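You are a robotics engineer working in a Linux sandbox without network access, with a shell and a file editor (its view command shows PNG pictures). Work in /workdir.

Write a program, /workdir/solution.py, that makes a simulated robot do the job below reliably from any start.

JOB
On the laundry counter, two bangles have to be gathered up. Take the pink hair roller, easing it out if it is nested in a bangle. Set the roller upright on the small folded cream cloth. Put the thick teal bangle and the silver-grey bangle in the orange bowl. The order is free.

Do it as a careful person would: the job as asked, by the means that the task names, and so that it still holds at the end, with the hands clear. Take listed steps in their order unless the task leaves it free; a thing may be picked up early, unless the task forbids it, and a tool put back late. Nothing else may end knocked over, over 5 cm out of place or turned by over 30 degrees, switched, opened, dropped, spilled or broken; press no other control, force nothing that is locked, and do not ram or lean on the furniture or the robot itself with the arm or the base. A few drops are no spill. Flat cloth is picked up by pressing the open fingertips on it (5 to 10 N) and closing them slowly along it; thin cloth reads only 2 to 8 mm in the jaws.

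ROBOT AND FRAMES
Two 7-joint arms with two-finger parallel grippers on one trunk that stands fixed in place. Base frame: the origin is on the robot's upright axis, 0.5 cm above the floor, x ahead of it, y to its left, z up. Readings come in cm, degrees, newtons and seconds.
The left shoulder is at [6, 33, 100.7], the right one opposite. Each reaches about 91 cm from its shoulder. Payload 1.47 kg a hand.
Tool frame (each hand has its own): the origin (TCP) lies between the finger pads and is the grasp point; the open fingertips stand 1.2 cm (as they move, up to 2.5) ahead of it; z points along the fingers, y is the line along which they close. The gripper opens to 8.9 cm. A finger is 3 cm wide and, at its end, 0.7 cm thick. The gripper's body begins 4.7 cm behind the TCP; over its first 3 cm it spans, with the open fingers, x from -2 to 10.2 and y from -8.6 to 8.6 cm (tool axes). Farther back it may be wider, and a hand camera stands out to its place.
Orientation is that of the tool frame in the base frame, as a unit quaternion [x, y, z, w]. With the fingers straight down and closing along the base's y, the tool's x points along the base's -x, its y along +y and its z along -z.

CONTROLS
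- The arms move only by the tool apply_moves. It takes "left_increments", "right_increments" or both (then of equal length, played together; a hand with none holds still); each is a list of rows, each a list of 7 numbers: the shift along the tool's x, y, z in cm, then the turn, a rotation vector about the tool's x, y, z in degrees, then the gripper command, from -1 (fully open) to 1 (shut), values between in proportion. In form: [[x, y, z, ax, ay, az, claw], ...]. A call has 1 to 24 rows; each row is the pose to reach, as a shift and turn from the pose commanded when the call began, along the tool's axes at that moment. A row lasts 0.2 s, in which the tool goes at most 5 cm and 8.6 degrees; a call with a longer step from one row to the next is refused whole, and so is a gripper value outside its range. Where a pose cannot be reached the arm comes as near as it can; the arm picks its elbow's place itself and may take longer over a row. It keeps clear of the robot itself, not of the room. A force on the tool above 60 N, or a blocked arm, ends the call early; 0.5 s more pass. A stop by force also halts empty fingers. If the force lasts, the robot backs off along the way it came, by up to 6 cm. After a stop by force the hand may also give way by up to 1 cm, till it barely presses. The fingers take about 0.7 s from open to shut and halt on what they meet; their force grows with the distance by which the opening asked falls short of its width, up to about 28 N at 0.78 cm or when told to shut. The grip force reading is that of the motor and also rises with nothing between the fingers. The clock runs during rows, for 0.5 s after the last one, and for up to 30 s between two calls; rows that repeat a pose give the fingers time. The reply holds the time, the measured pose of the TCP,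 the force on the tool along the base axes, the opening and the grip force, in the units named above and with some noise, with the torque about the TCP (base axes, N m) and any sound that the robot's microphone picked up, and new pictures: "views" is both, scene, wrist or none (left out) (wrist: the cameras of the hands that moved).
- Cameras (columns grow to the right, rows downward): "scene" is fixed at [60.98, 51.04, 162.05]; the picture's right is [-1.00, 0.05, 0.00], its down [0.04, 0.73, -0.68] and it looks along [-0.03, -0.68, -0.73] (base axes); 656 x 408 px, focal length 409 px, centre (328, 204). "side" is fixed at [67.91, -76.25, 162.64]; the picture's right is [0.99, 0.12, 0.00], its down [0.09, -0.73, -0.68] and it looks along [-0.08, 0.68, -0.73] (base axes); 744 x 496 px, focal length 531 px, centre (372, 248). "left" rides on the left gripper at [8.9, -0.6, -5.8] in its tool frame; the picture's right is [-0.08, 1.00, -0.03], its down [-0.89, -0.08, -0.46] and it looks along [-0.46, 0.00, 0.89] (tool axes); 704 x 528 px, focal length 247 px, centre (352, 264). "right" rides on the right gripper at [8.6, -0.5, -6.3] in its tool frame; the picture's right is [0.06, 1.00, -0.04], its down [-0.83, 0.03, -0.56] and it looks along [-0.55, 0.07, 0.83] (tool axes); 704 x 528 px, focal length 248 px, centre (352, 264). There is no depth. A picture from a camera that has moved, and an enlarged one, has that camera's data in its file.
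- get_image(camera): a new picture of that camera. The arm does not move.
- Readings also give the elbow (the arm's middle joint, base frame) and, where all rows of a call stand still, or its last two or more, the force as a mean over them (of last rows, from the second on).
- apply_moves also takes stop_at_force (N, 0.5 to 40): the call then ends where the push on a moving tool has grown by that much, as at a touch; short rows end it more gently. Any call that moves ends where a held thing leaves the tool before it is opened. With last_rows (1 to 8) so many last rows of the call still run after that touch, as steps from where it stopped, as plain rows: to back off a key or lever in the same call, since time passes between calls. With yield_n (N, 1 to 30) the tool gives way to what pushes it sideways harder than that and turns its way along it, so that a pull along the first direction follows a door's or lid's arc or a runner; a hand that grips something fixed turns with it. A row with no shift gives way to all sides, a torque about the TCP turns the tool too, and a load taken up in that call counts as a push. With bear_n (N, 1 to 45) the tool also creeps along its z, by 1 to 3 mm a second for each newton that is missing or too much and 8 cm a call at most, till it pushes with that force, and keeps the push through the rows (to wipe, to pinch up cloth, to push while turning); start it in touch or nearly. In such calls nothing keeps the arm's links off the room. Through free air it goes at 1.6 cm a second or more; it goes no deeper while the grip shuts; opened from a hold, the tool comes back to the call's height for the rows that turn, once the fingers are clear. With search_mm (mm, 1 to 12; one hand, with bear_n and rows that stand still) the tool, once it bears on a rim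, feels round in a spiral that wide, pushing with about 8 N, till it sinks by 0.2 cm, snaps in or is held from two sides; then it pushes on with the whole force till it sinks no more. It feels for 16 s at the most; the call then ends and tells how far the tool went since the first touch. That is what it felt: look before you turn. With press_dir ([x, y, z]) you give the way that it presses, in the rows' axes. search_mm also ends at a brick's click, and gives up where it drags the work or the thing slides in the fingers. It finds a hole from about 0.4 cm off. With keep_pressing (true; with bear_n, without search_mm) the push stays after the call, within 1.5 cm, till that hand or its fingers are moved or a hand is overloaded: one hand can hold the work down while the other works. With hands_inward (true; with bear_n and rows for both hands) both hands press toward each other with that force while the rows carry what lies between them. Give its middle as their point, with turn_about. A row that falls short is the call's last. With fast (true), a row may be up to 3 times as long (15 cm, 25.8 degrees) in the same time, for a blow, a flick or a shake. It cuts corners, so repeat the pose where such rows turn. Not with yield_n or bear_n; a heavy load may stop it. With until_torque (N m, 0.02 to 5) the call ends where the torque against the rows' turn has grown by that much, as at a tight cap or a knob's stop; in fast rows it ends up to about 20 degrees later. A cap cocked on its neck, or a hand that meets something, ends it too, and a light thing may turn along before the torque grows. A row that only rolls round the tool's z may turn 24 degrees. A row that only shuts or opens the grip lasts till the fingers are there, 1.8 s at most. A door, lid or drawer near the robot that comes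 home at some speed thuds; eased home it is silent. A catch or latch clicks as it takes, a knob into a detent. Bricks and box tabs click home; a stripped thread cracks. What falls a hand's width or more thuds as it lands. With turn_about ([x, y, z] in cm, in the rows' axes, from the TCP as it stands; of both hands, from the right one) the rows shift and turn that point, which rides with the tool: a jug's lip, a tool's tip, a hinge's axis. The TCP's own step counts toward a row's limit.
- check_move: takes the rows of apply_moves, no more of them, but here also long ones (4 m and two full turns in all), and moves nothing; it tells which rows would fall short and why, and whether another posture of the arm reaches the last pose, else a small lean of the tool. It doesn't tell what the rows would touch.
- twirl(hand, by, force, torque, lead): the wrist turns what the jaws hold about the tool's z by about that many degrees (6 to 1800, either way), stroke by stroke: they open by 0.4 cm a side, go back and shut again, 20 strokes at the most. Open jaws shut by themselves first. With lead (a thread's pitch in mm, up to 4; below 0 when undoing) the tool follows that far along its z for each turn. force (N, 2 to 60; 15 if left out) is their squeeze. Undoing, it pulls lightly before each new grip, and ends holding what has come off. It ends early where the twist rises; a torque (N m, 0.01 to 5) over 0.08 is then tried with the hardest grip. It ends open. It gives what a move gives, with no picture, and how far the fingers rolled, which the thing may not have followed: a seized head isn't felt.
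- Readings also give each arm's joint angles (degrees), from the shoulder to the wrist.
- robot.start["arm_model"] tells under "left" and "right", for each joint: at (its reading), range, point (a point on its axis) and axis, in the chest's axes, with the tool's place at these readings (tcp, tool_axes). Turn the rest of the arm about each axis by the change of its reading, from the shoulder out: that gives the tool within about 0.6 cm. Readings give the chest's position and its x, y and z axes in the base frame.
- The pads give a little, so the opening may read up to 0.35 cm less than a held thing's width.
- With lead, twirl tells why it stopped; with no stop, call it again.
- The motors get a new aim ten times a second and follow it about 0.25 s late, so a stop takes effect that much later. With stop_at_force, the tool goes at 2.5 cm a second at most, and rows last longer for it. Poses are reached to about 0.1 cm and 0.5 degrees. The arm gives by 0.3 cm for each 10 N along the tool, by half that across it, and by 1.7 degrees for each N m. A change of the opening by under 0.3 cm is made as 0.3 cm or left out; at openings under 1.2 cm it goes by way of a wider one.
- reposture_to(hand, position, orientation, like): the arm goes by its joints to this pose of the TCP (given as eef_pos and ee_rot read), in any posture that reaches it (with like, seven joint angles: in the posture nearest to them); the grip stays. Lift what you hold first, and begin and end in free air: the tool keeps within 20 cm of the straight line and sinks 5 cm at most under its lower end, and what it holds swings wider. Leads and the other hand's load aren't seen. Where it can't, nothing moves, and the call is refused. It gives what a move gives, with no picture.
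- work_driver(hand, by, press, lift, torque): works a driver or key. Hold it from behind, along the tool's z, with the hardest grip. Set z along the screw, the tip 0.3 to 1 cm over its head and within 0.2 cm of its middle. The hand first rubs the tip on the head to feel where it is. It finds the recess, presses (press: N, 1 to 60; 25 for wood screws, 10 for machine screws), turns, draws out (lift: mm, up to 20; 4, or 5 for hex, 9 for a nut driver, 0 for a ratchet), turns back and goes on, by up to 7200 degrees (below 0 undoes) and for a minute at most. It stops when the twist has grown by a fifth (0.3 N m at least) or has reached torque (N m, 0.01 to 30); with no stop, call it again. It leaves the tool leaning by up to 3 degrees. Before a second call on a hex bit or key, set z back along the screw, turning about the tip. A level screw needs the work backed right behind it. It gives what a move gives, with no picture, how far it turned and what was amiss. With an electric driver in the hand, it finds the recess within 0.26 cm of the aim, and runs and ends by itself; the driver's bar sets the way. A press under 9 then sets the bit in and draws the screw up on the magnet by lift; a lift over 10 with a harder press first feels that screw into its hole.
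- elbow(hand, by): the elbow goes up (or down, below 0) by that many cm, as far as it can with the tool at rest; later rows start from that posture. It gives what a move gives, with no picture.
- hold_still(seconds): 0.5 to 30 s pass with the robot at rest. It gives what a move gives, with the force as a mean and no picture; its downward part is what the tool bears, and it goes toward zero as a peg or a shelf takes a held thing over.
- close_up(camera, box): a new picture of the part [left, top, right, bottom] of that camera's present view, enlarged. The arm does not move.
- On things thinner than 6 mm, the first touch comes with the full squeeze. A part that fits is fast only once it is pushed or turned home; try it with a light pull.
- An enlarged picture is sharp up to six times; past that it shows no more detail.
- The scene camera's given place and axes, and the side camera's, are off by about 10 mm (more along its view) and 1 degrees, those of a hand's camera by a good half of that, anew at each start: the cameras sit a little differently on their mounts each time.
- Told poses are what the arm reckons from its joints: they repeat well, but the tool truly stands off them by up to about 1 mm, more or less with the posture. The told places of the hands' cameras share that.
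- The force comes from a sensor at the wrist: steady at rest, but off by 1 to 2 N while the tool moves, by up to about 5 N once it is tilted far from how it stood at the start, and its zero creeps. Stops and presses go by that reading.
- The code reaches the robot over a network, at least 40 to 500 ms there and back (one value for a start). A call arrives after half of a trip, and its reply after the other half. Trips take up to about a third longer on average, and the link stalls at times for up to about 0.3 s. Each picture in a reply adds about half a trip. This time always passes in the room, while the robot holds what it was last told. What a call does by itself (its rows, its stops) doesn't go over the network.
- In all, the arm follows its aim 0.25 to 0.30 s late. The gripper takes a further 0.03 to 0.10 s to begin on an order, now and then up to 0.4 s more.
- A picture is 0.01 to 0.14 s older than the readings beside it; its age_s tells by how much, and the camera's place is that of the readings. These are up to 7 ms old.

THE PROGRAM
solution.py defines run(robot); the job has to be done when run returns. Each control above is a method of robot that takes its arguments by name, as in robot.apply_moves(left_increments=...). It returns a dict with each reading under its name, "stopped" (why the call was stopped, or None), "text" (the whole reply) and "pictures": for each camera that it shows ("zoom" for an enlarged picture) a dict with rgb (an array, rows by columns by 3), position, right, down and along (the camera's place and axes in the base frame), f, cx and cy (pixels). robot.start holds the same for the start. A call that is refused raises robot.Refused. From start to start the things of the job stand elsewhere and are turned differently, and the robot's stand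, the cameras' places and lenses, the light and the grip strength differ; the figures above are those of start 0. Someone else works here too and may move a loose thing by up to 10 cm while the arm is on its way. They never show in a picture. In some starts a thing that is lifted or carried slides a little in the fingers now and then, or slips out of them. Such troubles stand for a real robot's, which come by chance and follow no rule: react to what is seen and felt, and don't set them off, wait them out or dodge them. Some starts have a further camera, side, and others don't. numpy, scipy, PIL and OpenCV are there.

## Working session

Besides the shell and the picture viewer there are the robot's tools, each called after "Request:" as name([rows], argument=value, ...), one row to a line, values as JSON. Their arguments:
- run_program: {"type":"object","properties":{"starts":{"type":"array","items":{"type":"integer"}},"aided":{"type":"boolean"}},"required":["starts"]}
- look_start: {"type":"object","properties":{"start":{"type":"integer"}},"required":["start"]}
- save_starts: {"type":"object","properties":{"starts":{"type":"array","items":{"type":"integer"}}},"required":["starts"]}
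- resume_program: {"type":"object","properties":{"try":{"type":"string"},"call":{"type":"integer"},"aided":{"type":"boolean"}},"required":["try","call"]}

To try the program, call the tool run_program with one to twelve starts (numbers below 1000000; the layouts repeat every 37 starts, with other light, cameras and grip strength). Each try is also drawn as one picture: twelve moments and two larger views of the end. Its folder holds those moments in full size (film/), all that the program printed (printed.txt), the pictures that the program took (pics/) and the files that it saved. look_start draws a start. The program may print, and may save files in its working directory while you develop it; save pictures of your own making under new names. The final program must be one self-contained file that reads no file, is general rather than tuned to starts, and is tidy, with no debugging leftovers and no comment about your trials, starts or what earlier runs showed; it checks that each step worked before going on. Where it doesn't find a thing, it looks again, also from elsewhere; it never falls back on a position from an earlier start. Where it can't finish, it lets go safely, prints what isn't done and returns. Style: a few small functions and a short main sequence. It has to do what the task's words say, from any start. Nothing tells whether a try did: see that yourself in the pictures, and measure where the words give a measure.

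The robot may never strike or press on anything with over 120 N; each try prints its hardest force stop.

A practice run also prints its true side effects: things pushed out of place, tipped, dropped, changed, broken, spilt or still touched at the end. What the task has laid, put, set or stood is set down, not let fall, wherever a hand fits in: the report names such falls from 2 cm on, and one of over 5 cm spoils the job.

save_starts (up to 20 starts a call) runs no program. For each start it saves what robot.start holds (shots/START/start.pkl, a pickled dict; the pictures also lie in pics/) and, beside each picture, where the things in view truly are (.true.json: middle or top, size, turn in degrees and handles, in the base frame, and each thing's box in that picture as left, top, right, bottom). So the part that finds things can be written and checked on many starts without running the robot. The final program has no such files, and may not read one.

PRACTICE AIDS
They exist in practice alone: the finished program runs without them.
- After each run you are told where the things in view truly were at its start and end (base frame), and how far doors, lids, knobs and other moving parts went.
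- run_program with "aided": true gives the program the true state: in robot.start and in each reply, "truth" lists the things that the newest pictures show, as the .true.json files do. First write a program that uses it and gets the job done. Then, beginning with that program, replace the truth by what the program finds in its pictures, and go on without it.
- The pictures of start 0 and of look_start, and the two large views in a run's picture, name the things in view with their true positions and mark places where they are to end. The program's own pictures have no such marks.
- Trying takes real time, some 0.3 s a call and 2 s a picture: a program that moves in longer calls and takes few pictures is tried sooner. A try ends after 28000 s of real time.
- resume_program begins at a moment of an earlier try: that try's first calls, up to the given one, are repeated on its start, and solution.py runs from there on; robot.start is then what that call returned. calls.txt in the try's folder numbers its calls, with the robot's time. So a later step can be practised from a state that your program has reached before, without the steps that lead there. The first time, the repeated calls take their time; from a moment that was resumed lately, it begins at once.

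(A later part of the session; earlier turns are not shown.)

```bash
cd /workdir/dev; cat motion.py vision.py
```

```text
"""Stands the pink hair roller on the cream cloth and lays both bangles in the orange bowl.

Lengths are in cm and angles in degrees. The things' sizes are nominal; their scale is measured on the bowl.
"""
import functools
import itertools
from types import SimpleNamespace as Plan

import cv2
import numpy as np
from scipy import ndimage
from scipy.optimize import least_squares, minimize
from scipy.spatial.transform import Rotation

UP = np.array([0.0, 0.0, 1.0])
ARM_LENGTH, WRIST_BACK, WRIST_ASIDE = 64.5, 24.7, 7.6
PAD_HALF, PAD_THICK, FULL_OPEN, EMPTY = 1.55, 0.7, 8.9, 0.35
BOWL_FOOT, BOWL_RIM, BOWL_HEIGHT, BOWL_WALL = 6.0, 8.0, 9.05, 0.3
ROLLER_RADIUS, ROLLER_HOLE, ROLLER_HEIGHT, ROLLER_OPENING = 1.6, 0.66, 6.0, 4.8
CLOTH_HALF, CLOTH_CORNER, CLOTH_HEIGHT = (7.2, 8.2), 2.5, 1.2
BANGLES = {"teal": (3.0, 0.72), "silver": (2.95, 0.5)}  # radius of the ring and of its tube
NAMES = {"roller": "hair roller", "fallen": "fallen hair roller", "cloth": "cloth", "bowl": "bowl",
         "teal": "teal bangle", "silver": "silver bangle"}
ATTEMPTS = 8
EASY_COST, WORST_COST = 2.5, 10  # the costs from which a plan is cramped, and from which it is not tried
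LIKELY, SURE = 0.4, 0.52  # the scores from which a spot is worth a closer look, and from which it is the thing
BOWL_LEEWAY = 4.1  # how far from its first place the bowl may be left
WORK_AREA = (0, -92), (112, 92)
PARKED = 65, 36, 22, 10  # bearing, distance and height from the shoulder, and the fingers' tilt and roll
LOOKOUTS = ((68, 37, 24, 30, 0), (42, 37, 24, 30, 0), (14, 48, 25, 56, 10),
            (5, 46, 20, 25, 55), (-12, 52, 26, 60, 0), (-30, 50, 22, 38, -25))


class Trouble(Exception):
    """A step did not work."""


class OutOfReach(Trouble):
    """A hand fell short of a pose without meeting anything."""


# ---------------------------------------------------------------- the hands

def orient(yaw, tilt, roll=0.0):
    """Tool axes with the fingers leaning from straight down towards the heading yaw, the camera ahead of them."""
    return (Rotation.from_euler("ZYX", [yaw, -tilt, 180], degrees=True)
            * Rotation.from_euler("z", roll, degrees=True)).as_matrix()


def heading(yaw):
    return np.array([np.cos(np.radians(yaw)), np.sin(np.radians(yaw)), 0])


def canted(yaw, tilt, cant):
    """Tool axes as by orient, then turned about the heading so that one finger is lower than the other."""
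    return Rotation.from_rotvec(cant * heading(yaw), degrees=True).as_matrix() @ orient(yaw, tilt)


def circle(radius):
    return radius * np.array([heading(yaw) for yaw in range(0, 360, 24)])


def roller_rims(radius=ROLLER_RADIUS):
    """Points on the rims of an upright roller, from its middle."""
    return np.vstack([circle(radius) + end * ROLLER_HEIGHT / 2 * UP for end in (1, -1)])


def tip_ahead(opening):
    return np.sqrt(5.5 ** 2 - (opening / 2 - 0.9) ** 2) - 3.0


def box_edges(*spans):
    axes = [np.linspace(low, high, int((high - low) / 1.2) + 2) for low, high in spans]
    points = np.array(list(itertools.product(*axes)))
    return points[sum(np.isin(points[:, i], axes[i][[0, -1]]).astype(int) for i in range(3)) > 1]


@functools.lru_cache
def finger_parts(opening):
    """Points in the tool frame on each finger's pad, its back and its links."""
    half, tip = opening / 2, tip_ahead(opening)
    knuckle = np.interp(opening, [0, 5, FULL_OPEN], [5.5, 7.5, 8.7]), -3.9 - 0.35 * opening
    links = [np.linspace([x, half + 2, tip - 4.5], [x / 2, *knuckle], 5) for x in (-1.4, 1.4)]
    links += [np.linspace([x, *knuckle], [x, 5.2, knuckle[1] - 2.2], 4) for x in (-0.7, 0.7)]
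    finger = [box_edges((-PAD_HALF, PAD_HALF), (half, half + PAD_THICK), (tip - 4.2, tip)),
              box_edges((-0.85, 0.85), (half + PAD_THICK, half + 1.4), (tip - 4.5, tip - 0.8)),
              np.vstack(links + [(x, half, tip - 4.2) for x in (-1.4, 1.4)])]
    return finger + [part * [1, -1, 1] for part in finger]


@functools.lru_cache
def hand_points(opening):
    """Points in the tool frame on the fingers, the gripper's body, the camera and the plug."""
    body = [(a * x * (1.85 - 0.13 * z), b * y * (4.6 if z > -5 else 5.2), z) for z in np.arange(-4.8, -16, -1.0)
            for x, y in ((1, 0), (1, 0.5), (0.85, 0.92), (0.5, 1)) for a in (1, -1) for b in (1, -1)]
    camera, plug = box_edges((7.5, 11.5), (-2, 2), (-10.2, -6)), box_edges((-5.6, -3.2), (-1.6, 1.6), (-12.1, -8.4))
    return np.vstack([*finger_parts(opening), body, camera, plug])


class Hand:
    def __init__(self, robot, side):
        self.robot, self.side, self.outward = robot, side, 1 if side == "left" else -1
        self.shoulder = np.add(robot.start["chest position"], robot.start["arm_model"][side]["point"][1])
        self.mount = np.zeros(6)  # how its camera is turned and shifted from the told pose
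        self.tint = np.zeros(2)  # the counter's colour in that camera
        self.asked = FULL_OPEN
        self.taken = None  # the plan by which it took what it holds
        self.tried = []  # the plans by which it has gone for things
        self.note(robot.start)

    def note(self, reply):
        self.at = np.array(reply[self.side + "_eef_pos"])
        self.axes = Rotation.from_quat(reply[self.side + "_ee_rot"]).as_matrix()
        self.opening = reply[self.side + "_gripper_width"]
        return reply.get("stopped")

    def bearing(self, point):
        return np.degrees(np.arctan2(point[1] - self.shoulder[1], point[0] - self.shoulder[0]))

    def serves(self, point):
        """Whether the hand can go near a point without reaching far across the trunk."""
        return self.outward * self.bearing(point) > -62 and np.linalg.norm((point - self.shoulder)[:2]) < 96

    def station(self, bearing, distance, height, tilt, roll=0):
        """A pose given from the shoulder, mirrored for the right arm."""
        yaw = self.outward * bearing
        return self.shoulder + distance * heading(yaw) + height * UP, orient(yaw, tilt, self.outward * roll)

    def wrist(self, at, axes):
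        arm = at - WRIST_BACK * axes[:, 2] - self.shoulder
        aside = arm - np.multiply.outer(arm @ axes[:, 2], axes[:, 2])
        return self.shoulder + arm - WRIST_ASIDE * aside / np.linalg.norm(aside, axis=-1, keepdims=True)

    def stretch(self, at, axes):
        return np.linalg.norm(self.wrist(at, axes) - self.shoulder, axis=-1)

    def within_reach(self, at, axes, length=ARM_LENGTH):
        for _ in range(4):
            at = at - heading(self.bearing(at)) * max(0, self.stretch(at, axes) - length)
        return at

    def loads(self):
        return [self.taken.load] if self.taken else []

    def body(self, at, axes, opening):
        """Points on the hand, on its load and on the underside of the wrist and the forearm."""
        wrist = self.wrist(at, axes)
        line = np.vstack([at - np.outer([19, 23, 27], axes[:, 2]), np.linspace(wrist, self.shoulder, 25)[:8]])
        under = [line + side * axes[:, 1] - 4.6 * UP for side in (-5, -2, 2, 5)]
        return np.vstack([at + np.vstack([hand_points(opening), *self.loads()]) @ axes.T, *under])

    def look(self):
        return View(self, self.robot.get_image(camera=self.side)["pictures"][self.side])

    def play(self, rows, **options):
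        return self.note(self.robot.apply_moves(**{self.side + "_increments": np.asarray(rows).tolist()}, **options))

    def glide(self, at, axes, step, **options):
        """Goes straight towards a pose, by at most step in a row, and gives the reason if it was stopped."""
        for _ in range(5):
            shift = (at - self.at) @ self.axes
            turn = Rotation.from_matrix(self.axes.T @ axes).as_rotvec(degrees=True)
            count = int(max(np.linalg.norm(shift) / step, np.linalg.norm(turn) / 7.5)) + 1
            stopped = self.play([[*shift * k / count, *turn * k / count, 1 - 2 * self.asked / FULL_OPEN]
                                 for k in range(1, min(count, 24) + 1)], **options)
            if stopped or count <= 24:
                break
        return stopped

    def move(self, at, axes=None, step=3.0, **options):
        axes = self.axes if axes is None else axes
        stopped = self.glide(at, axes, step, **options)
        if stopped:
            raise Trouble(f"the {self.side} hand was stopped: {stopped}")
        if np.linalg.norm(at - self.at) > 1.0 or np.abs(axes - self.axes).max() > 0.1:
            raise OutOfReach(f"the {self.side} hand fell short")

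    def unfold(self):
        """Goes to the parking place with the elbow up."""
        at, axes = self.station(*PARKED)
        self.note(self.robot.reposture_to(hand=self.side, position=at.tolist(), like=[-65, 0, 0, 70, 0, 100, 0],
                                          orientation=Rotation.from_matrix(axes).as_quat().tolist()))

    def touch(self, at):
        """Goes slowly towards a point and tells whether it met something."""
        return bool(self.glide(at, self.axes, 0.15, stop_at_force=3))

    def grip(self, opening, rows=5):
        widths = np.linspace(self.opening, opening, rows + 1)[1:].clip(0, FULL_OPEN)
        self.asked = opening
        self.play([[0, 0, 0, 0, 0, 0, 1 - 2 * width / FULL_OPEN] for width in [*widths, widths[-1]]])


# ---------------------------------------------------------------- the cameras

class View:
    """A picture from a hand's camera, as brightness and as how much redder and bluer it is than the counter."""

    def __init__(self, hand, picture):
        self.hand, self.tool_at, self.tool_axes, self.opening = hand, hand.at, hand.axes, hand.opening
        self.own_parts = [box_edges((-2.7, 2.7), (-5.5, 5.5), (-7, -4.3)), *finger_parts(hand.opening), *hand.loads()]
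        self.rgb, self.focal = np.ascontiguousarray(picture["rgb"], np.uint8), picture["f"]
        self.centre = np.array([picture["cx"], picture["cy"]]) - 0.5
        self.told = np.array(picture["position"]), np.c_[picture["right"], picture["down"], picture["along"]]
        red, green, blue = np.log(self.rgb.astype(np.float32) + 8).transpose(2, 0, 1)
        self.light = (red + green + blue) / 3
        self.red, self.blue = red - green - hand.tint[0], blue - green - hand.tint[1]

    def pose(self, mount=None):
        mount = self.hand.mount if mount is None else mount
        at, axes = self.told
        return at + axes @ mount[3:], axes @ Rotation.from_rotvec(mount[:3], degrees=True).as_matrix()

    def pixels(self, points, mount=None):
        at, axes = self.pose(mount)
        local = (points - at) @ axes
        return local[..., :2] / np.maximum(local[..., 2:], 0.1) * self.focal + self.centre

    def rays(self, pixels):
        return np.c_[(pixels - self.centre) / self.focal, np.ones(len(pixels))]

    def sample(self, grid, *images):
        pixels = self.pixels(grid).astype(np.float32)
        return np.array([cv2.remap(image.astype(np.float32), pixels, None, cv2.INTER_LINEAR) for image in images])

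    def clear(self):
        """Where the picture is not hidden by the gripper and its load."""
        mask = np.ones(self.light.shape, np.uint8)
        for part in self.own_parts:
            corners = self.pixels(self.tool_at + part @ self.tool_axes.T).astype(np.int32)
            cv2.fillConvexPoly(mask, cv2.convexHull(corners), 0)
        return cv2.erode(mask, np.ones((7, 7)), borderValue=0) > 0

    def orange(self):
        return ndimage.binary_opening((self.red > 0.2) & (self.red - self.blue > 0.4), iterations=2)


def balance_colours(views, grid):
    """Makes the usual colour on the grid the zero of one camera's colours."""
    red, blue, clear = np.hstack([view.sample(grid, view.red, view.blue, view.clear()) for view in views])
    if (clear > 0.99).sum() > 500:
        tint = np.median([red[clear > 0.99], blue[clear > 0.99]], axis=1)
        views[0].hand.tint += tint
        for view in views:
            view.red, view.blue = view.red - tint[0], view.blue - tint[1]


def matched_rays(views):
    """For each two views, the rays of the spots that look alike in both."""
    sift = cv2.SIFT_create(contrastThreshold=0.008, enable_precise_upscale=True)
    spots, pairs = [], []
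    for view in views:
        keys, looks = sift.detectAndCompute(cv2.cvtColor(view.rgb, cv2.COLOR_RGB2GRAY), view.clear().astype(np.uint8))
        if len(keys) > 2:
            spots.append((view, view.rays(cv2.KeyPoint_convert(keys)), np.sqrt(looks / looks.sum(1, keepdims=True))))
    for (one, rays_1, looks_1), (two, rays_2, looks_2) in itertools.combinations(spots, 2):
        same = [a for a, b in cv2.BFMatcher().knnMatch(looks_1, looks_2, k=2) if a.distance < 0.8 * b.distance]
        pairs.append((one, two, rays_1[[m.queryIdx for m in same]], rays_2[[m.trainIdx for m in same]]))
    return pairs


def ray_misses(mount, one, two, rays_1, rays_2):
    """By how many pixels matched rays of two views fail to meet."""
    (at_1, axes_1), (at_2, axes_2) = one.pose(mount), two.pose(mount)
    lines_1 = np.cross(at_2 - at_1, rays_2 @ axes_2.T) @ axes_1
    lines_2 = np.cross(at_2 - at_1, rays_1 @ axes_1.T) @ axes_2
    return one.focal * (lines_1 * rays_1).sum(1) / np.linalg.norm(np.c_[lines_1[:, :2], lines_2[:, :2]], axis=1)


def finger_outline(opening):
    """Points in the tool frame on those fingertip edges that the hand's camera sees against the room."""
    lines = [((-1.5, 0.04, -2.2), (-1.5, 0.04, -0.6)), ((-1, 0.04, -0.1), (1, 0.04, -0.1)),
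             ((1.5, 0.35, -0.13), (1.5, 0.55, -0.13)), ((1.5, 0.77, -0.9), (1.5, 0.77, -0.4))]
    side = np.vstack([np.linspace(*ends, 3) for ends in lines]) + [0, opening / 2, tip_ahead(opening)]
    return np.vstack([side, side * [1, -1, 1]])


def calibrate(views):
    """The turn and shift of a camera on its mount that make its views agree and put the fingers where they show."""
    pairs, first = matched_rays(views), views[0]
    brightest = np.max([view.rgb.mean(2) for view in views], axis=0)
    dark = brightest < 0.55 * np.median(brightest)
    to_outline = ndimage.distance_transform_edt(~dark) - ndimage.distance_transform_edt(dark) + dark - 0.5
    outline = first.tool_at + finger_outline(first.opening) @ first.tool_axes.T

    def finger_misses(mount):
        pixels = first.pixels(outline, mount).T[::-1]
        return np.r_[ndimage.map_coordinates(to_outline, pixels, order=1, mode="nearest"), 0.3 * mount]

    def misses(mount):
        return np.concatenate([finger_misses(mount)] + [ray_misses(mount, *pair) for pair in pairs])

    best = least_squares(finger_misses, np.zeros(6), loss="soft_l1").x
    for gate in (10, 4, 2):
        near = np.abs(misses(best)) < gate
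        best = least_squares(lambda mount: misses(mount)[near], best, loss="cauchy", f_scale=gate / 4).x
    return best


# ---------------------------------------------------------------- finding things

def level_grid(low, high, step, z):
    x, y = np.meshgrid(np.arange(low[0], high[0], step), np.arange(low[1], high[1], step), indexing="ij")
    return np.dstack([x, y, np.full(x.shape, float(z))])


def level_distance(points, place):
    return np.hypot(points[..., 0] - place[0], points[..., 1] - place[1])


def votes(views, masks, grid, heights):
    """For each height over the grid, the share of the views in which that point lies on their mask."""
    images = [(mask & view.clear(), view.clear()) for view, mask in zip(views, masks)]
    counts = np.array([sum(view.sample(grid + height * UP, *pair) for view, pair in zip(views, images))
                       for height in heights])
    return counts[:, 0] / np.maximum(counts[:, 1], 2.5)


def bowl_outline(view, inside):
    """Rays (origin and direction) along the convex outline of the orange patch that covers most of a grid."""
    patches, _ = ndimage.label(view.orange())
    hits = ndimage.map_coordinates(patches, view.pixels(inside).T[::-1], order=0)
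    if not hits.any():
        return np.empty((0, 6))
    patch = (patches == np.bincount(hits[hits > 0]).argmax()).astype(np.uint8)
    hull = cv2.polylines(np.zeros_like(patch), [cv2.convexHull(cv2.findNonZero(patch))], True, 1, 5)
    border = ndimage.binary_dilation(patch) & ~ndimage.binary_erosion(patch) & (hull > 0) & view.clear()
    at, axes = view.pose()
    return np.c_[np.tile(at, (border.sum(), 1)), view.rays(np.argwhere(border)[:, ::-1]) @ axes.T]


def fit_bowl(views, guess, free):
    """Fits the first few of the bowl's (x, y, foot height, scale) to its outlines; also gives the share that fits."""
    inside = level_grid(guess - 8, guess + 8, 1, guess[2] + 5)
    rays = np.vstack([bowl_outline(view, inside) for view in views])
    up = np.linspace(0, 1, 25)[:, None]

    def misses(values):
        x, y, z, scale = *values, *guess[free:]
        along = (z + up * BOWL_HEIGHT * scale - rays[:, 2]) / rays[:, 5]
        aside = np.hypot(rays[:, 0] + along * rays[:, 3] - x, rays[:, 1] + along * rays[:, 4] - y)
        return (aside - scale * (BOWL_FOOT + up * (BOWL_RIM - BOWL_FOOT))).min(0)

    if len(rays) < 300:
        return guess, 0
    best = guess[:free]
    for slack in (5, 1, 0.15):
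        best = least_squares(misses, best, loss="cauchy", f_scale=slack).x
    return np.r_[best, guess[free:]], np.mean(np.abs(misses(best)) < 0.4)


def find_bowl(views):
    """Fits the bowl, starting from the space that most views show as orange."""
    grid, heights = level_grid(*WORK_AREA, 2, 0), np.arange(72, 114, 2)
    share = votes(views, [view.orange() for view in views], grid, heights)
    share = ndimage.uniform_filter(share ** 2, 5, mode="constant")
    level, row, column = np.unravel_index(share.argmax(), share.shape)
    return fit_bowl(views, np.r_[grid[row, column, :2], heights[level] - 5, 1], 4)


def pinkness(view):
    red, blue = (cv2.GaussianBlur(image, (0, 0), 0.8) for image in (view.red, view.blue))
    return (2.7 - np.hypot(red + blue - 0.17, 0.4 * (blue - red)) / 0.045).clip(0, 1)


def lying(points, place, yaw, scale):
    """Where points of the upright roller, given from its middle, are when it lies with its top towards yaw."""
    return place + scale * (ROLLER_RADIUS * UP + points @ [heading(yaw + 90), UP, heading(yaw)])


def fit_fallen(views, guess, free):
    """Fits the first few of the fallen roller's (yaw, x, y, foot height, scale) to the pink; also gives the overlap."""
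    images = [(view, np.array([pinkness(view) * view.clear(), view.clear()]).reshape(2, -1)) for view in views]

    def covered(points):
        total = 0
        for view, image in images:
            hull = cv2.convexHull((8 * view.pixels(points)).astype(np.int32))
            mask = cv2.fillConvexPoly(np.zeros(view.light.shape, np.uint8), hull, 1, shift=3)
            total += image[:, np.flatnonzero(mask.view(bool))].sum(1)
        return total

    def misfit(values):
        yaw, *place, scale = *values, *guess[free:]
        (inside, area), (wider, _) = (covered(lying(size * roller_rims(1.4), place, yaw, scale)) for size in (1, 1.5))
        return -inside / (area + wider - inside + 50)

    simplex = guess[:free] + np.vstack([np.zeros(free), np.diag([25, 1, 1, 1][:free])])
    best = minimize(misfit, guess[:free], method="Nelder-Mead", tol=0.05, options={"initial_simplex": simplex})
    return np.r_[best.x, guess[free:]], -best.fun


def hole_sign(view, place, yaw, scale):
    """How clearly a view shows the dark hole (over 0) or the plain bottom (under 0) at an end of the fallen roller."""
    rings = lying(np.array([circle(radius) for radius in (0.3, 0.7, 1.1)]) + ROLLER_HEIGHT / 2 * UP, place, yaw, scale)
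    (light, clear), sight = view.sample(rings, view.light, view.clear()), view.pose()[0] - rings[0].mean(0)
    weight = clear.min() * max(0, sight @ heading(yaw) / np.linalg.norm(sight) - 0.35) / (sight @ sight)
    return weight * np.sign(np.percentile(light[2], [20, 75]) - np.percentile(light[:2], 10) - 0.3).mean()


def find_clutter(views, bowl):
    """Posts for the other things on the counter: the tall green and teal ones, and the low coloured ones."""
    grid, posts = level_grid(*WORK_AREA, 1, bowl[2]), []
    tall = votes(views, [(view.red < -0.2) & (view.blue < 0.35) for view in views], grid, [9])[0] > 0.7
    low = votes(views, [np.hypot(view.red, view.blue) > 0.25 for view in views], grid, [2])[0] > 0.7
    low = ndimage.binary_opening(low & (level_distance(grid, bowl) > 10), np.ones((3, 3)))
    for mask, shape in ((tall, (30, 5, 10, 1)), (low, (4, 4.5, 4.5, 1))):
        patches, count = ndimage.label(mask)
        cells = [grid[patches == label] for label in range(1, count + 1)]
        posts += [(*patch.mean(0), *shape) for patch in cells if 5 <= len(patch) < 150]
    return posts


class TopView:
    """A level plane as the views show it, nearer views counting more: its colours and the direction of its edges."""

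    def __init__(self, views, low, high, step, z, past_bowl=True):
        self.grid, self.step = level_grid(low, high, step, z), step
        total, weights = 0, 1e-9
        for view in views:
            usable = view.clear() & ~(past_bowl & ndimage.binary_opening(view.orange(), iterations=8))
            light, red, blue, usable = view.sample(self.grid, view.light, view.red, view.blue, usable)
            along, across = np.gradient(cv2.GaussianBlur(light, (0, 0), 0.8), step)
            slopes = (along + 1j * across) / np.sqrt(along ** 2 + across ** 2 + 0.12 ** 2)
            nearness = 50 / np.linalg.norm(self.grid - view.pose()[0], axis=2)
            weight = (ndimage.minimum_filter(usable, 5) > 0.99) * nearness ** 4
            total, weights = total + weight * np.array([light, red, blue, slopes, slopes ** 2]), weights + weight
        self.light, self.red, self.blue = (total[:3] / weights).real
        (self.slopes, self.edges), self.seen = total[3:] / weights, 1.0 * (weights > 1e-6)
        self.needed = 0.75  # the share of a pattern that has to be in view for a full score
        span = np.arange(-46, 47) * step
        self.offsets = span[:, None] + 1j * span

    def blend(self, image, kernel, band):
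        real, imaginary, seen = (cv2.filter2D(a, -1, b, borderType=cv2.BORDER_CONSTANT)
                                 for a, b in ((image.real, kernel.real), (image.imag, kernel.imag), (self.seen, band)))
        return (real + imaginary) / np.maximum(seen, self.needed * band.sum())

    def mean(self, image, inner, outer):
        """At every spot, the mean of the image over a ring around it."""
        band = (np.minimum(np.abs(self.offsets) - inner, outer - np.abs(self.offsets)) / self.step + 0.5).clip(0, 1)
        return self.blend(image * self.seen, band, band)

    def stripe(self, image, inner, outer):
        """At every spot, by how much a ring around it stands out from both its sides."""
        sides = self.mean(image, inner - 0.6, inner) + self.mean(image, outer, outer + 0.6)
        return self.mean(image, inner, outer) - sides / 2

    def outline(self, distance, width, part=1):
        """At every spot, how well the edges run along a line, given by each offset's distance from that line."""
        along, across = np.gradient(distance, self.step)
        band = np.exp(-(distance / width) ** 2) * part
        return self.blend(self.edges, band * (along + 1j * across) ** 2, band)

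    def circle(self, radius, width):
        return self.outline(np.abs(self.offsets) - radius, width)

    def peak(self, score):
        best = self.grid[np.unravel_index(score.argmax(), score.shape)]
        weight = (score - 0.93 * score.max()).clip(0) * (level_distance(self.grid, best) < 1) + 1e-15
        return np.average(self.grid.reshape(-1, 3), axis=0, weights=weight.ravel())


def teal_score(top, scale):
    """The teal bangle is a ring that is much less red than what is in and around it."""
    radius, tube = np.multiply(BANGLES["teal"], scale)
    teal = (-top.red / 0.3).clip(0, 1) * (np.abs(top.blue - 0.1) < 0.25)
    return top.stripe(teal, radius - tube, radius + tube) + 0.3 * top.circle(radius, 0.9)


def silver_score(top, scale):
    """The silver bangle has two round edges, is a little bluer than the counter and has no strong colour."""
    radius, tube = np.multiply(BANGLES["silver"], scale)
    edges = (top.circle(radius - 0.55, 0.5) + top.circle(radius + 0.55, 0.5)) / 2
    grey = top.stripe((top.blue - top.red).clip(-0.15, 0.2), radius - tube, radius + tube)
    plain = top.mean((2 - np.hypot(top.red, top.blue) / 0.15).clip(0, 1), -1, radius + tube)
    return (edges + 4 * grey.clip(-0.1, 0.06)) * plain


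def roller_score(top, scale):
    """The top of the upright roller is a pink disc with a dark hole and a red dot."""
    radius = np.abs(top.offsets) / scale + 1e-9
    band = np.exp(-((radius - ROLLER_HOLE) / 0.15) ** 2)
    hole = top.blend(top.slopes, band * top.offsets / scale / radius, band)
    pink = top.mean(((top.red + top.blue) / 0.1).clip(0, 1), 0.7 * scale, 1.5 * scale)
    dot = cv2.dilate(top.mean(top.red, -1, 0.35) - top.mean(top.red, 0.6, 1), np.uint8(np.abs(radius - 1.18) < 0.2))
    shape = 0.4 * top.circle(ROLLER_RADIUS * scale, 0.2) + 0.5 * hole
    return shape * (0.4 + 0.6 * pink) * (0.9 + (1.5 * dot).clip(0, 0.45))


def fallen_score(top, scale):
    """On its side, the roller is a pink patch of about its own size."""
    rings = np.multiply([(-1, 1.1), (-1, 3.3), (4.4, 5.3)], scale)
    core, inside, around = (top.mean(pinkness(top), *ring) for ring in rings)
    return (2 * core * (inside - 1.5 * around)).clip(0)


def cloth_score(top, scale):
    """The cloth is a rounded rectangle of about the counter's colour that darkens towards its outline."""
    best = 0
    for turn in np.exp(1j * np.radians(np.arange(0, 180, 5))):
        local = top.offsets / turn / scale
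        beyond = np.abs([local.real, local.imag]).T - CLOTH_HALF + CLOTH_CORNER
        distance = scale * (np.linalg.norm(beyond.clip(0), axis=2).T - CLOTH_CORNER)
        (along, across), band = np.gradient(distance, top.step), np.exp(-(distance / 0.2) ** 2)
        darkening = top.blend(top.slopes, -band * (along + 1j * across), band)
        best = np.maximum(best, (darkening + top.outline(distance - 0.1, 0.4)) / 2)
    coloured = top.mean(np.hypot(top.red, top.blue + 0.04) > 0.11, 2.5, 6 * scale)
    return best * (1.8 - coloured / 0.4).clip(0, 1)


# For each thing, the height at which it shows best and how well a spot matches it.
LOOKS = {"cloth": (0.9, cloth_score), "roller": (ROLLER_HEIGHT, roller_score), "fallen": (ROLLER_RADIUS, fallen_score),
         "teal": (BANGLES["teal"][1], teal_score), "silver": (BANGLES["silver"][1], silver_score)}
```

```bash
cd /workdir/dev; cat scene.py plan.py
```

```text
def likeliest(candidates):
    return max(candidates, key=lambda candidate: candidate[1])


class Scene:
    """What the cameras have shown. A thing's place is the middle of its foot, and z is the counter's height."""

    def __init__(self, hands):
        self.hands, self.places, self.clutter = hands, {}, []
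        self.z = self.scale = self.bowl_home = None
        self.mistaken = []  # names and places where a closer look did not show the thing
        self.top_yaw = self.top_sign = 0  # where the fallen roller's top points, and how clearly that has shown
        self.stale, self.surveys, self.slides = True, 0, 0

    def learn(self, views):
        """Finds everything anew in both hands' views of the whole counter."""
        cameras = [[view for view in views if view.hand is hand] for hand in self.hands]
        for own in cameras:
            own[0].hand.mount = calibrate(own)
            balance_colours(own, level_grid((50, -60), (95, 60), 1, own[0].hand.shoulder[2] - 12))
        bowl, fit = find_bowl(views)
        if fit < 0.7 or not 0.8 < bowl[3] < 1.2:
            raise Trouble("the bowl has not been found")
        self.places, self.z, self.scale = {"bowl": bowl[:3]}, bowl[2], bowl[3]
        if self.bowl_home is None:
            self.bowl_home = bowl[:2]
        for own in cameras:
            balance_colours(own, level_grid(bowl - 26, bowl + [12, 26, 0, 0], 1, self.z))
        self.clutter = find_clutter(views, bowl)
        for name in ("cloth", "roller", *BANGLES):
            place, score = self.search(name, views, WORK_AREA, 0.25, self.mistaken)
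            if score > LIKELY:
                self.places[name] = place
            if score < SURE and name == "roller":
                self.find_fallen(views)
        self.stale = False

    def find_fallen(self, views):
        mistaken = list(self.mistaken)
        for _ in range(6):
            place, score = self.search("fallen", views, WORK_AREA, 0.5, mistaken)
            if score < LIKELY or self.spot_fallen(views, place, (0, 60, 120)):
                break
            mistaken.append(("fallen", place))

    def search(self, name, views, area, step, mistaken=()):
        """The likeliest place of a thing, in an area of the counter or on the cloth, and its score."""
        (height, rate), planes, found = LOOKS[name], [(area, self.z)], []
        if name != "cloth" and "cloth" in self.places:
            planes.append(((self.cloth_top() - 14, self.cloth_top() + 14), self.cloth_top()[2]))
        doubts = [((0, 0), 40, 0.3), (self.place("bowl"), 7, 0.3)]
        doubts += [(place, 3, 0.7) for other, place in mistaken if other == name]
        for corners, z in planes:
            top = TopView(views, *corners, step, z + height * self.scale)
            if name in self.places:
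                top.needed = np.where(level_distance(top.grid, self.places[name]) < 1.6, 0.4, top.needed)
            score = rate(top, self.scale) * (name == "cloth" or self.on_cloth(top.grid, 8) == (z > self.z))
            for place, radius, factor in doubts:
                score[level_distance(top.grid, place) < radius] *= factor
            found.append((np.r_[top.peak(score)[:2], z], score.max()))
        return likeliest(found)

    def spot(self, name, view):
        """Looks for a thing around its known place; if it shows, updates that place and returns True."""
        old = self.place(name)
        if name == "fallen":
            return self.spot_fallen([view], old, [self.top_yaw])
        if name == "bowl":
            guesses = [old] + [old + 7 * heading(yaw) for yaw in range(0, 360, 90)]
            place, fit = likeliest(fit_bowl([view], np.r_[guess, self.scale], 2) for guess in guesses)
            found = fit > 0.75
        else:
            reach, step = (24, 0.25) if name == "cloth" else (17, 0.125)
            place, score = self.search(name, [view], (old - reach, old + reach), step)
            found = score > SURE
        if not found or level_distance(place, old) > 15:
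            return False
        self.places[name] = place[:3]
        return True

    def spot_fallen(self, views, place, yaws):
        """Looks for the fallen roller at a place; if it shows, notes how it lies and which end is its top."""
        free = 4 if len(views) > 1 else 3
        (yaw, *place, _), fit = likeliest(fit_fallen(views, np.r_[yaw, place, self.scale], free) for yaw in yaws)
        if fit < 0.65 or abs(place[2] - self.z) > 2.5:
            return False
        ends = [sum(hole_sign(view, place, way, self.scale) for view in views) for way in (yaw, yaw + 180)]
        sign = ends[0] - ends[1] + 0.7 * self.top_sign * (heading(self.top_yaw) @ heading(yaw)) ** 31
        self.places["fallen"], self.top_yaw, self.top_sign = np.array(place), yaw + 180 * (sign < 0), abs(sign)
        return True

    def in_bowl(self, name, view):
        """Whether a view into the bowl shows a bangle: teal as a ring that is not red, silver as a thin bright one."""
        if not self.spot("bowl", view):
            return False
        bowl, (radius, tube) = self.place("bowl"), np.multiply(BANGLES[name], self.scale)
        for height in (0.7, 2, 3.3):
            top = TopView([view], bowl - 10, bowl + 10, 0.2, self.z + height, past_bowl=False)
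            shine = (ndimage.white_tophat(top.light, 8) / 0.25 - 0.3).clip(0, 1) * (top.red > 0)
            sign = shine if name == "silver" else 2.0 * (top.red < 0.1)
            share = top.mean(sign, radius - 0.8 * tube, radius + 0.6 * tube)
            if share[level_distance(top.grid, bowl) < 5].max() > 0.66:
                return True
        return False

    def place(self, name):
        if name not in self.places:
            self.stale = True
            raise Trouble(f"the {NAMES[name]} has not been found")
        return self.places[name]

    def turned_from(self, yaw):
        return abs((self.top_yaw - yaw + 180) % 360 - 180)

    def holder(self):
        return next((hand for hand in self.hands if hand.taken), None)

    def on_cloth(self, points, within=4.0):
        return level_distance(points, self.places.get("cloth", (0, 0))) < within * self.scale

    def cloth_top(self):
        return self.place("cloth") + CLOTH_HEIGHT * self.scale * UP

    @property
    def rim(self):
        return self.z + BOWL_HEIGHT * self.scale

    def bowl_surface(self, points, margin):
        """The height that points must keep to stay over the bowl's floor and a margin off its wall."""
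        foot, rim = np.multiply([BOWL_FOOT, BOWL_RIM], self.scale) - BOWL_WALL - margin
        return np.interp(level_distance(points, self.place("bowl")), [foot, rim, rim + 2, rim + 2.2],
                         [self.z + BOWL_WALL, self.rim + margin, self.rim + margin, self.z])

    def posts(self, without=None):
        """The counter and what stands on it, as posts to keep clear of."""
        if self.z is None:
            return []
        shapes = {"bowl": np.multiply([BOWL_HEIGHT, BOWL_FOOT, BOWL_RIM], self.scale) + 0.8,
                  "roller": (ROLLER_HEIGHT * self.scale + 2, 2.8, 2.8)}
        own = [(*self.places[name], *shapes[name], 3) for name in shapes if name in self.places and name != without]
        return [(60, 0, self.z - 10.2, 10, 200, 200, 3), *own, *self.clutter]


# ---------------------------------------------------------------- planning

def intrusion(posts, points):
    """How deep the points reach into the posts: upright cones (x, y, z, height, foot radius, top radius, weight)."""
    x, y, z, height, foot, top, weight = np.reshape(posts, (-1, 7)).T[..., None]
    up = (points[:, 2] - z) / height
    aside = foot + (top - foot) * up - np.hypot(points[:, 0] - x, points[:, 1] - y)
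    return (weight * np.minimum(aside, height * (1 - up))).max(1).clip(0).sum()


def way_out(at, axes, z):
    """The point at height z on the way up and back out of a pose."""
    way = UP - axes[:, 2]
    return at + np.multiply.outer(z - at[..., 2], way / way[2])


def cheapest(plans):
    return min(plans, key=lambda plan: plan.cost, default=Plan(cost=np.inf))


def plan_visit(hand, posts, at, axes, opening, lift, z):
    """The way from top, at height z, by near, a lift over the pose, down to it; with a cost for what is in the way."""
    near = at + lift * UP
    stretch, sideways = hand.stretch(np.array([at, near]), axes), 1 - heading(hand.bearing(at) - 90) @ axes[:, 1]
    if stretch.max() > ARM_LENGTH or sideways > 1.4 or not hand.serves(at):
        return Plan(cost=np.inf)
    top = hand.within_reach(way_out(near, axes, z), axes)
    cost = max(intrusion(posts, hand.body(point, axes, opening)) for point in (at, *np.linspace(near, top, 4)))
    repeats = sum(level_distance(old.at, at) < 2 and np.abs(old.axes - axes).max() < 0.25 for old in hand.tried)
    cost += 0.6 * sideways + 2 * repeats + max(0, 22 - stretch.min()) / 3 + max(0, stretch.max() - 60) / 15
    return Plan(cost=cost, hand=hand, at=at, axes=axes, near=near, top=top, hover=top, opening=opening)


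def roller_load(scene, lean, fallen):
    """Points in the tool frame on the roller's rims, held by one end with the fingers at a lean from its axis."""
    axes, side = orient(0, lean), np.sign(90 - lean)
    by_corner = [1.2, 0, 0.55 * side - 0.35] - axes @ [side * PAD_HALF, 0, tip_ahead(ROLLER_OPENING)]
    rims = scene.scale * (roller_rims() - ROLLER_HEIGHT / 2 * UP)
    return (rims - (by_corner if fallen else [-0.6 * axes[0, 2], 0, -0.5])) @ axes


def plan_hold(scene, hand, lean, load, foot, yaw=None):
    """How to hold the roller as it stands at foot or, given a yaw, lies there with the held end that way."""
    if yaw is None:
        height, poses = ROLLER_HEIGHT / 2, [orient(hand.bearing(foot) + turn, lean) for turn in range(-90, 91, 5)]
    else:
        height, poses = ROLLER_RADIUS, [canted(yaw, lean - 90, cant) for cant in range(-20, 21, 5)]
    middle, posts = foot + height * scene.scale * UP, scene.posts(without="roller")
    plan = cheapest(plan_visit(hand, posts, middle - axes @ load.mean(0), axes, ROLLER_OPENING, 2.8, scene.rim + 9)
                    for axes in poses)
    if plan.cost < np.inf:
        plan.lean, plan.load, plan.width = lean, load, 2 * ROLLER_RADIUS * scene.scale
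        plan.hover = plan.near if hand.taken else plan.top
    return plan


def plan_roller_move(scene, foot, yaw=None):
    """How to take the roller by its top so that the same hand can stand it on the cloth."""
    plans, (leans, best) = [], (range(20, 66, 5), 28) if yaw is None else (range(60, 81, 5), 75)
    for hand, lean in itertools.product(scene.hands, leans):
        load = roller_load(scene, lean, yaw is not None)
        plans.append(plan_hold(scene, hand, lean, load, foot, yaw))
        if plans[-1].cost < np.inf:
            plans[-1].cost += plan_hold(scene, hand, lean, load, scene.cloth_top()).cost + abs(lean - best) / 25
    return cheapest(plans)


def plan_fallen_move(scene):
    """How to take the fallen roller: to stand it at once, or to lay it first where its top is easier to get at."""
    foot, yaw = scene.place("fallen"), scene.top_yaw
    plans = [plan_roller_move(scene, foot, yaw)]
    for swing in (-135, -90, -45, 45, 90, 135) if plans[0].cost > EASY_COST else ():
        rest = plan_roller_move(scene, foot, yaw + swing).cost
        for hand, lean, way in itertools.product(scene.hands, (100, 115, 130), (yaw, yaw + 180)):
            load = roller_load(scene, lean, True)
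            plan, end = (plan_hold(scene, hand, lean, load, foot, way + turn) for turn in (0, swing))
            plan.cost, plan.end, plan.foot, plan.swing = plan.cost + end.cost + rest + 0.5, end, foot, swing
            plans.append(plan)
    return cheapest(plans)


def plan_pinch(scene, hand, name):
    """How to pinch a bangle's wall with the fingertips' lower corners, which cannot wedge in its hole."""
    radius, tube = np.multiply(BANGLES[name], scene.scale)
    centre, opening, posts, plans = scene.place(name), 2 * tube + 2.0, scene.posts(), []
    for tilt, turn, side in itertools.product(range(30, 61, 5), range(-90, 91, 6), (1, -1)):
        yaw, slope = hand.bearing(centre) + turn, np.tan(np.radians(tilt))
        axes = orient(yaw, tilt)
        corner = centre + side * (radius - 0.1) * axes[:, 1] - heading(yaw) * tube * (1 / slope - slope) / 2
        at = corner - axes @ [-PAD_HALF, 0, tip_ahead(opening)]
        plans.append(plan_visit(hand, posts, at, axes, opening, 2.5, scene.rim + 6))
        plans[-1].cost += abs(tilt - 40) / 15
    plan = cheapest(plans)
    if plan.cost < np.inf:
        plan.load, plan.width = (centre + tube * UP + circle(radius) - plan.at) @ plan.axes, 2 * tube
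    return plan


def plan_lay(scene, hand, name, load):
    """The pose that brings a held bangle (load: its points in the tool frame) lowest in the bowl."""
    tube, bowl, posts = BANGLES[name][1] * scene.scale, scene.place("bowl"), scene.posts(without="bowl")
    opening, yaw, best = 2 * tube + 1.2, hand.bearing(bowl), Plan(cost=np.inf)
    spots = bowl + level_grid((-7, -3), (4.1, 3.1), 0.5, 0).reshape(-1, 3) @ orient(yaw, 0).T
    for tilt, turn, roll in itertools.product(range(20, 60, 3), (0, -20, 20), range(-60, 61, 12)):
        axes = orient(yaw + turn, tilt, roll)
        at = spots[hand.stretch(spots + 7 * UP, axes) < ARM_LENGTH + 1]
        if not len(at) or not hand.serves(bowl):
            continue
        parts, ring = hand_points(opening) @ axes.T, load @ axes.T - tube * UP
        hand_z = (scene.bowl_surface(at[:, None] + parts, 0.45) - parts[:, 2]).max(1)
        at[:, 2] = np.maximum(hand_z, (scene.bowl_surface(at[:, None] + ring, tube + 0.2) - ring[:, 2]).max(1))
        top = way_out(at, axes, scene.rim + 2.5 - ring[:, 2].min())
        gaps = at[:, 2:] + ring[:, 2] - bowl[2] - BOWL_WALL
        usable = (np.maximum(hand.stretch(at, axes), hand.stretch(top, axes)) < ARM_LENGTH) & (gaps.mean(1) < 4.6)
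        costs = np.where(usable, gaps.mean(1) + gaps.min(1) / 2 + (abs(roll) + abs(turn)) / 200, np.inf)
        cost, at, top, hand_z = (values[costs.argmin()] for values in (costs, at, top, hand_z))
        if cost < best.cost:
            cost += max(intrusion(posts, hand.body(point, axes, opening)) for point in np.linspace(at, top, 3))
            deepest, near = way_out(at, axes, np.array([max(hand_z, at[2] - 0.5), at[2] + 3.5]))
            plan = Plan(cost=cost, hand=hand, at=deepest, axes=axes, near=near, top=top, hover=top, opening=opening)
            best = cheapest([best, plan])
    return best


def plan_bangle_move(scene, name):
    """How to take a bangle so that the same hand can lay it in the bowl."""
    plans = [plan_pinch(scene, hand, name) for hand in scene.hands]
    for plan in plans:
        if plan.cost < np.inf:
            plan.cost += plan_lay(scene, plan.hand, name, plan.load).cost
    return cheapest(plans)


def free_to_slide(scene, goal):
    """Whether the bowl can slide to a goal without closing in on another thing."""
    way = np.linspace(scene.place("bowl"), goal, 5)
    others = [(place, 16 if name == "cloth" else 11) for name, place in scene.places.items() if name != "bowl"]
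    return all(level_distance(way, place).min() > min(room * scene.scale, level_distance(way[0], place) - 0.3)
               for place, room in others + [(post, 12) for post in scene.clutter])


def plan_slide(scene, goal):
    """How to hold the bowl by a side of its rim, with the pads along its wall, and slide it to a goal."""
    if not free_to_slide(scene, goal):
        return Plan(cost=np.inf)
    bowl, posts, plans = scene.place("bowl"), scene.posts(without="bowl"), []
    flare = np.degrees(np.arctan2(BOWL_RIM - BOWL_FOOT, BOWL_HEIGHT))
    for hand, tilt, turn, side in itertools.product(scene.hands, range(35, 66, 5), range(-40, 41, 10), (1, -1)):
        yaw = hand.bearing(bowl) + turn
        axes = canted(yaw, tilt, -side * flare)
        hold = (scene.rim + 0.5 - scene.z) * UP + (BOWL_RIM * scene.scale - 0.1) * heading(yaw + side * 93)
        plan, end = (plan_visit(hand, posts, place + hold, axes, 3.4, 3.5, scene.rim + 9) for place in (bowl, goal))
        plan.cost, plan.end, plan.width = plan.cost + end.cost + abs(tilt - 45) / 40, end, 2 * BOWL_WALL
        plans.append(plan)
    return cheapest(plans)


def better_bowl_place(scene, planner):
    """A place close to the bowl's first one at which a costly plan becomes clearly cheaper, if there is any."""
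    bowl, cost, options = scene.place("bowl"), planner().cost, []
    if cost < EASY_COST:
        return None
    for offset in [0 * UP] + [BOWL_LEEWAY * heading(yaw) for yaw in range(0, 360, 45)]:
        goal = np.r_[scene.bowl_home, scene.z] + offset
        if plan_slide(scene, goal).cost < 2 * EASY_COST:
            scene.places["bowl"] = goal
            options.append(Plan(cost=planner().cost + 0.3 * offset.any(), goal=goal))
            scene.places["bowl"] = bowl
    return cheapest(options).goal if cheapest(options).cost < cost - 0.6 else None
```

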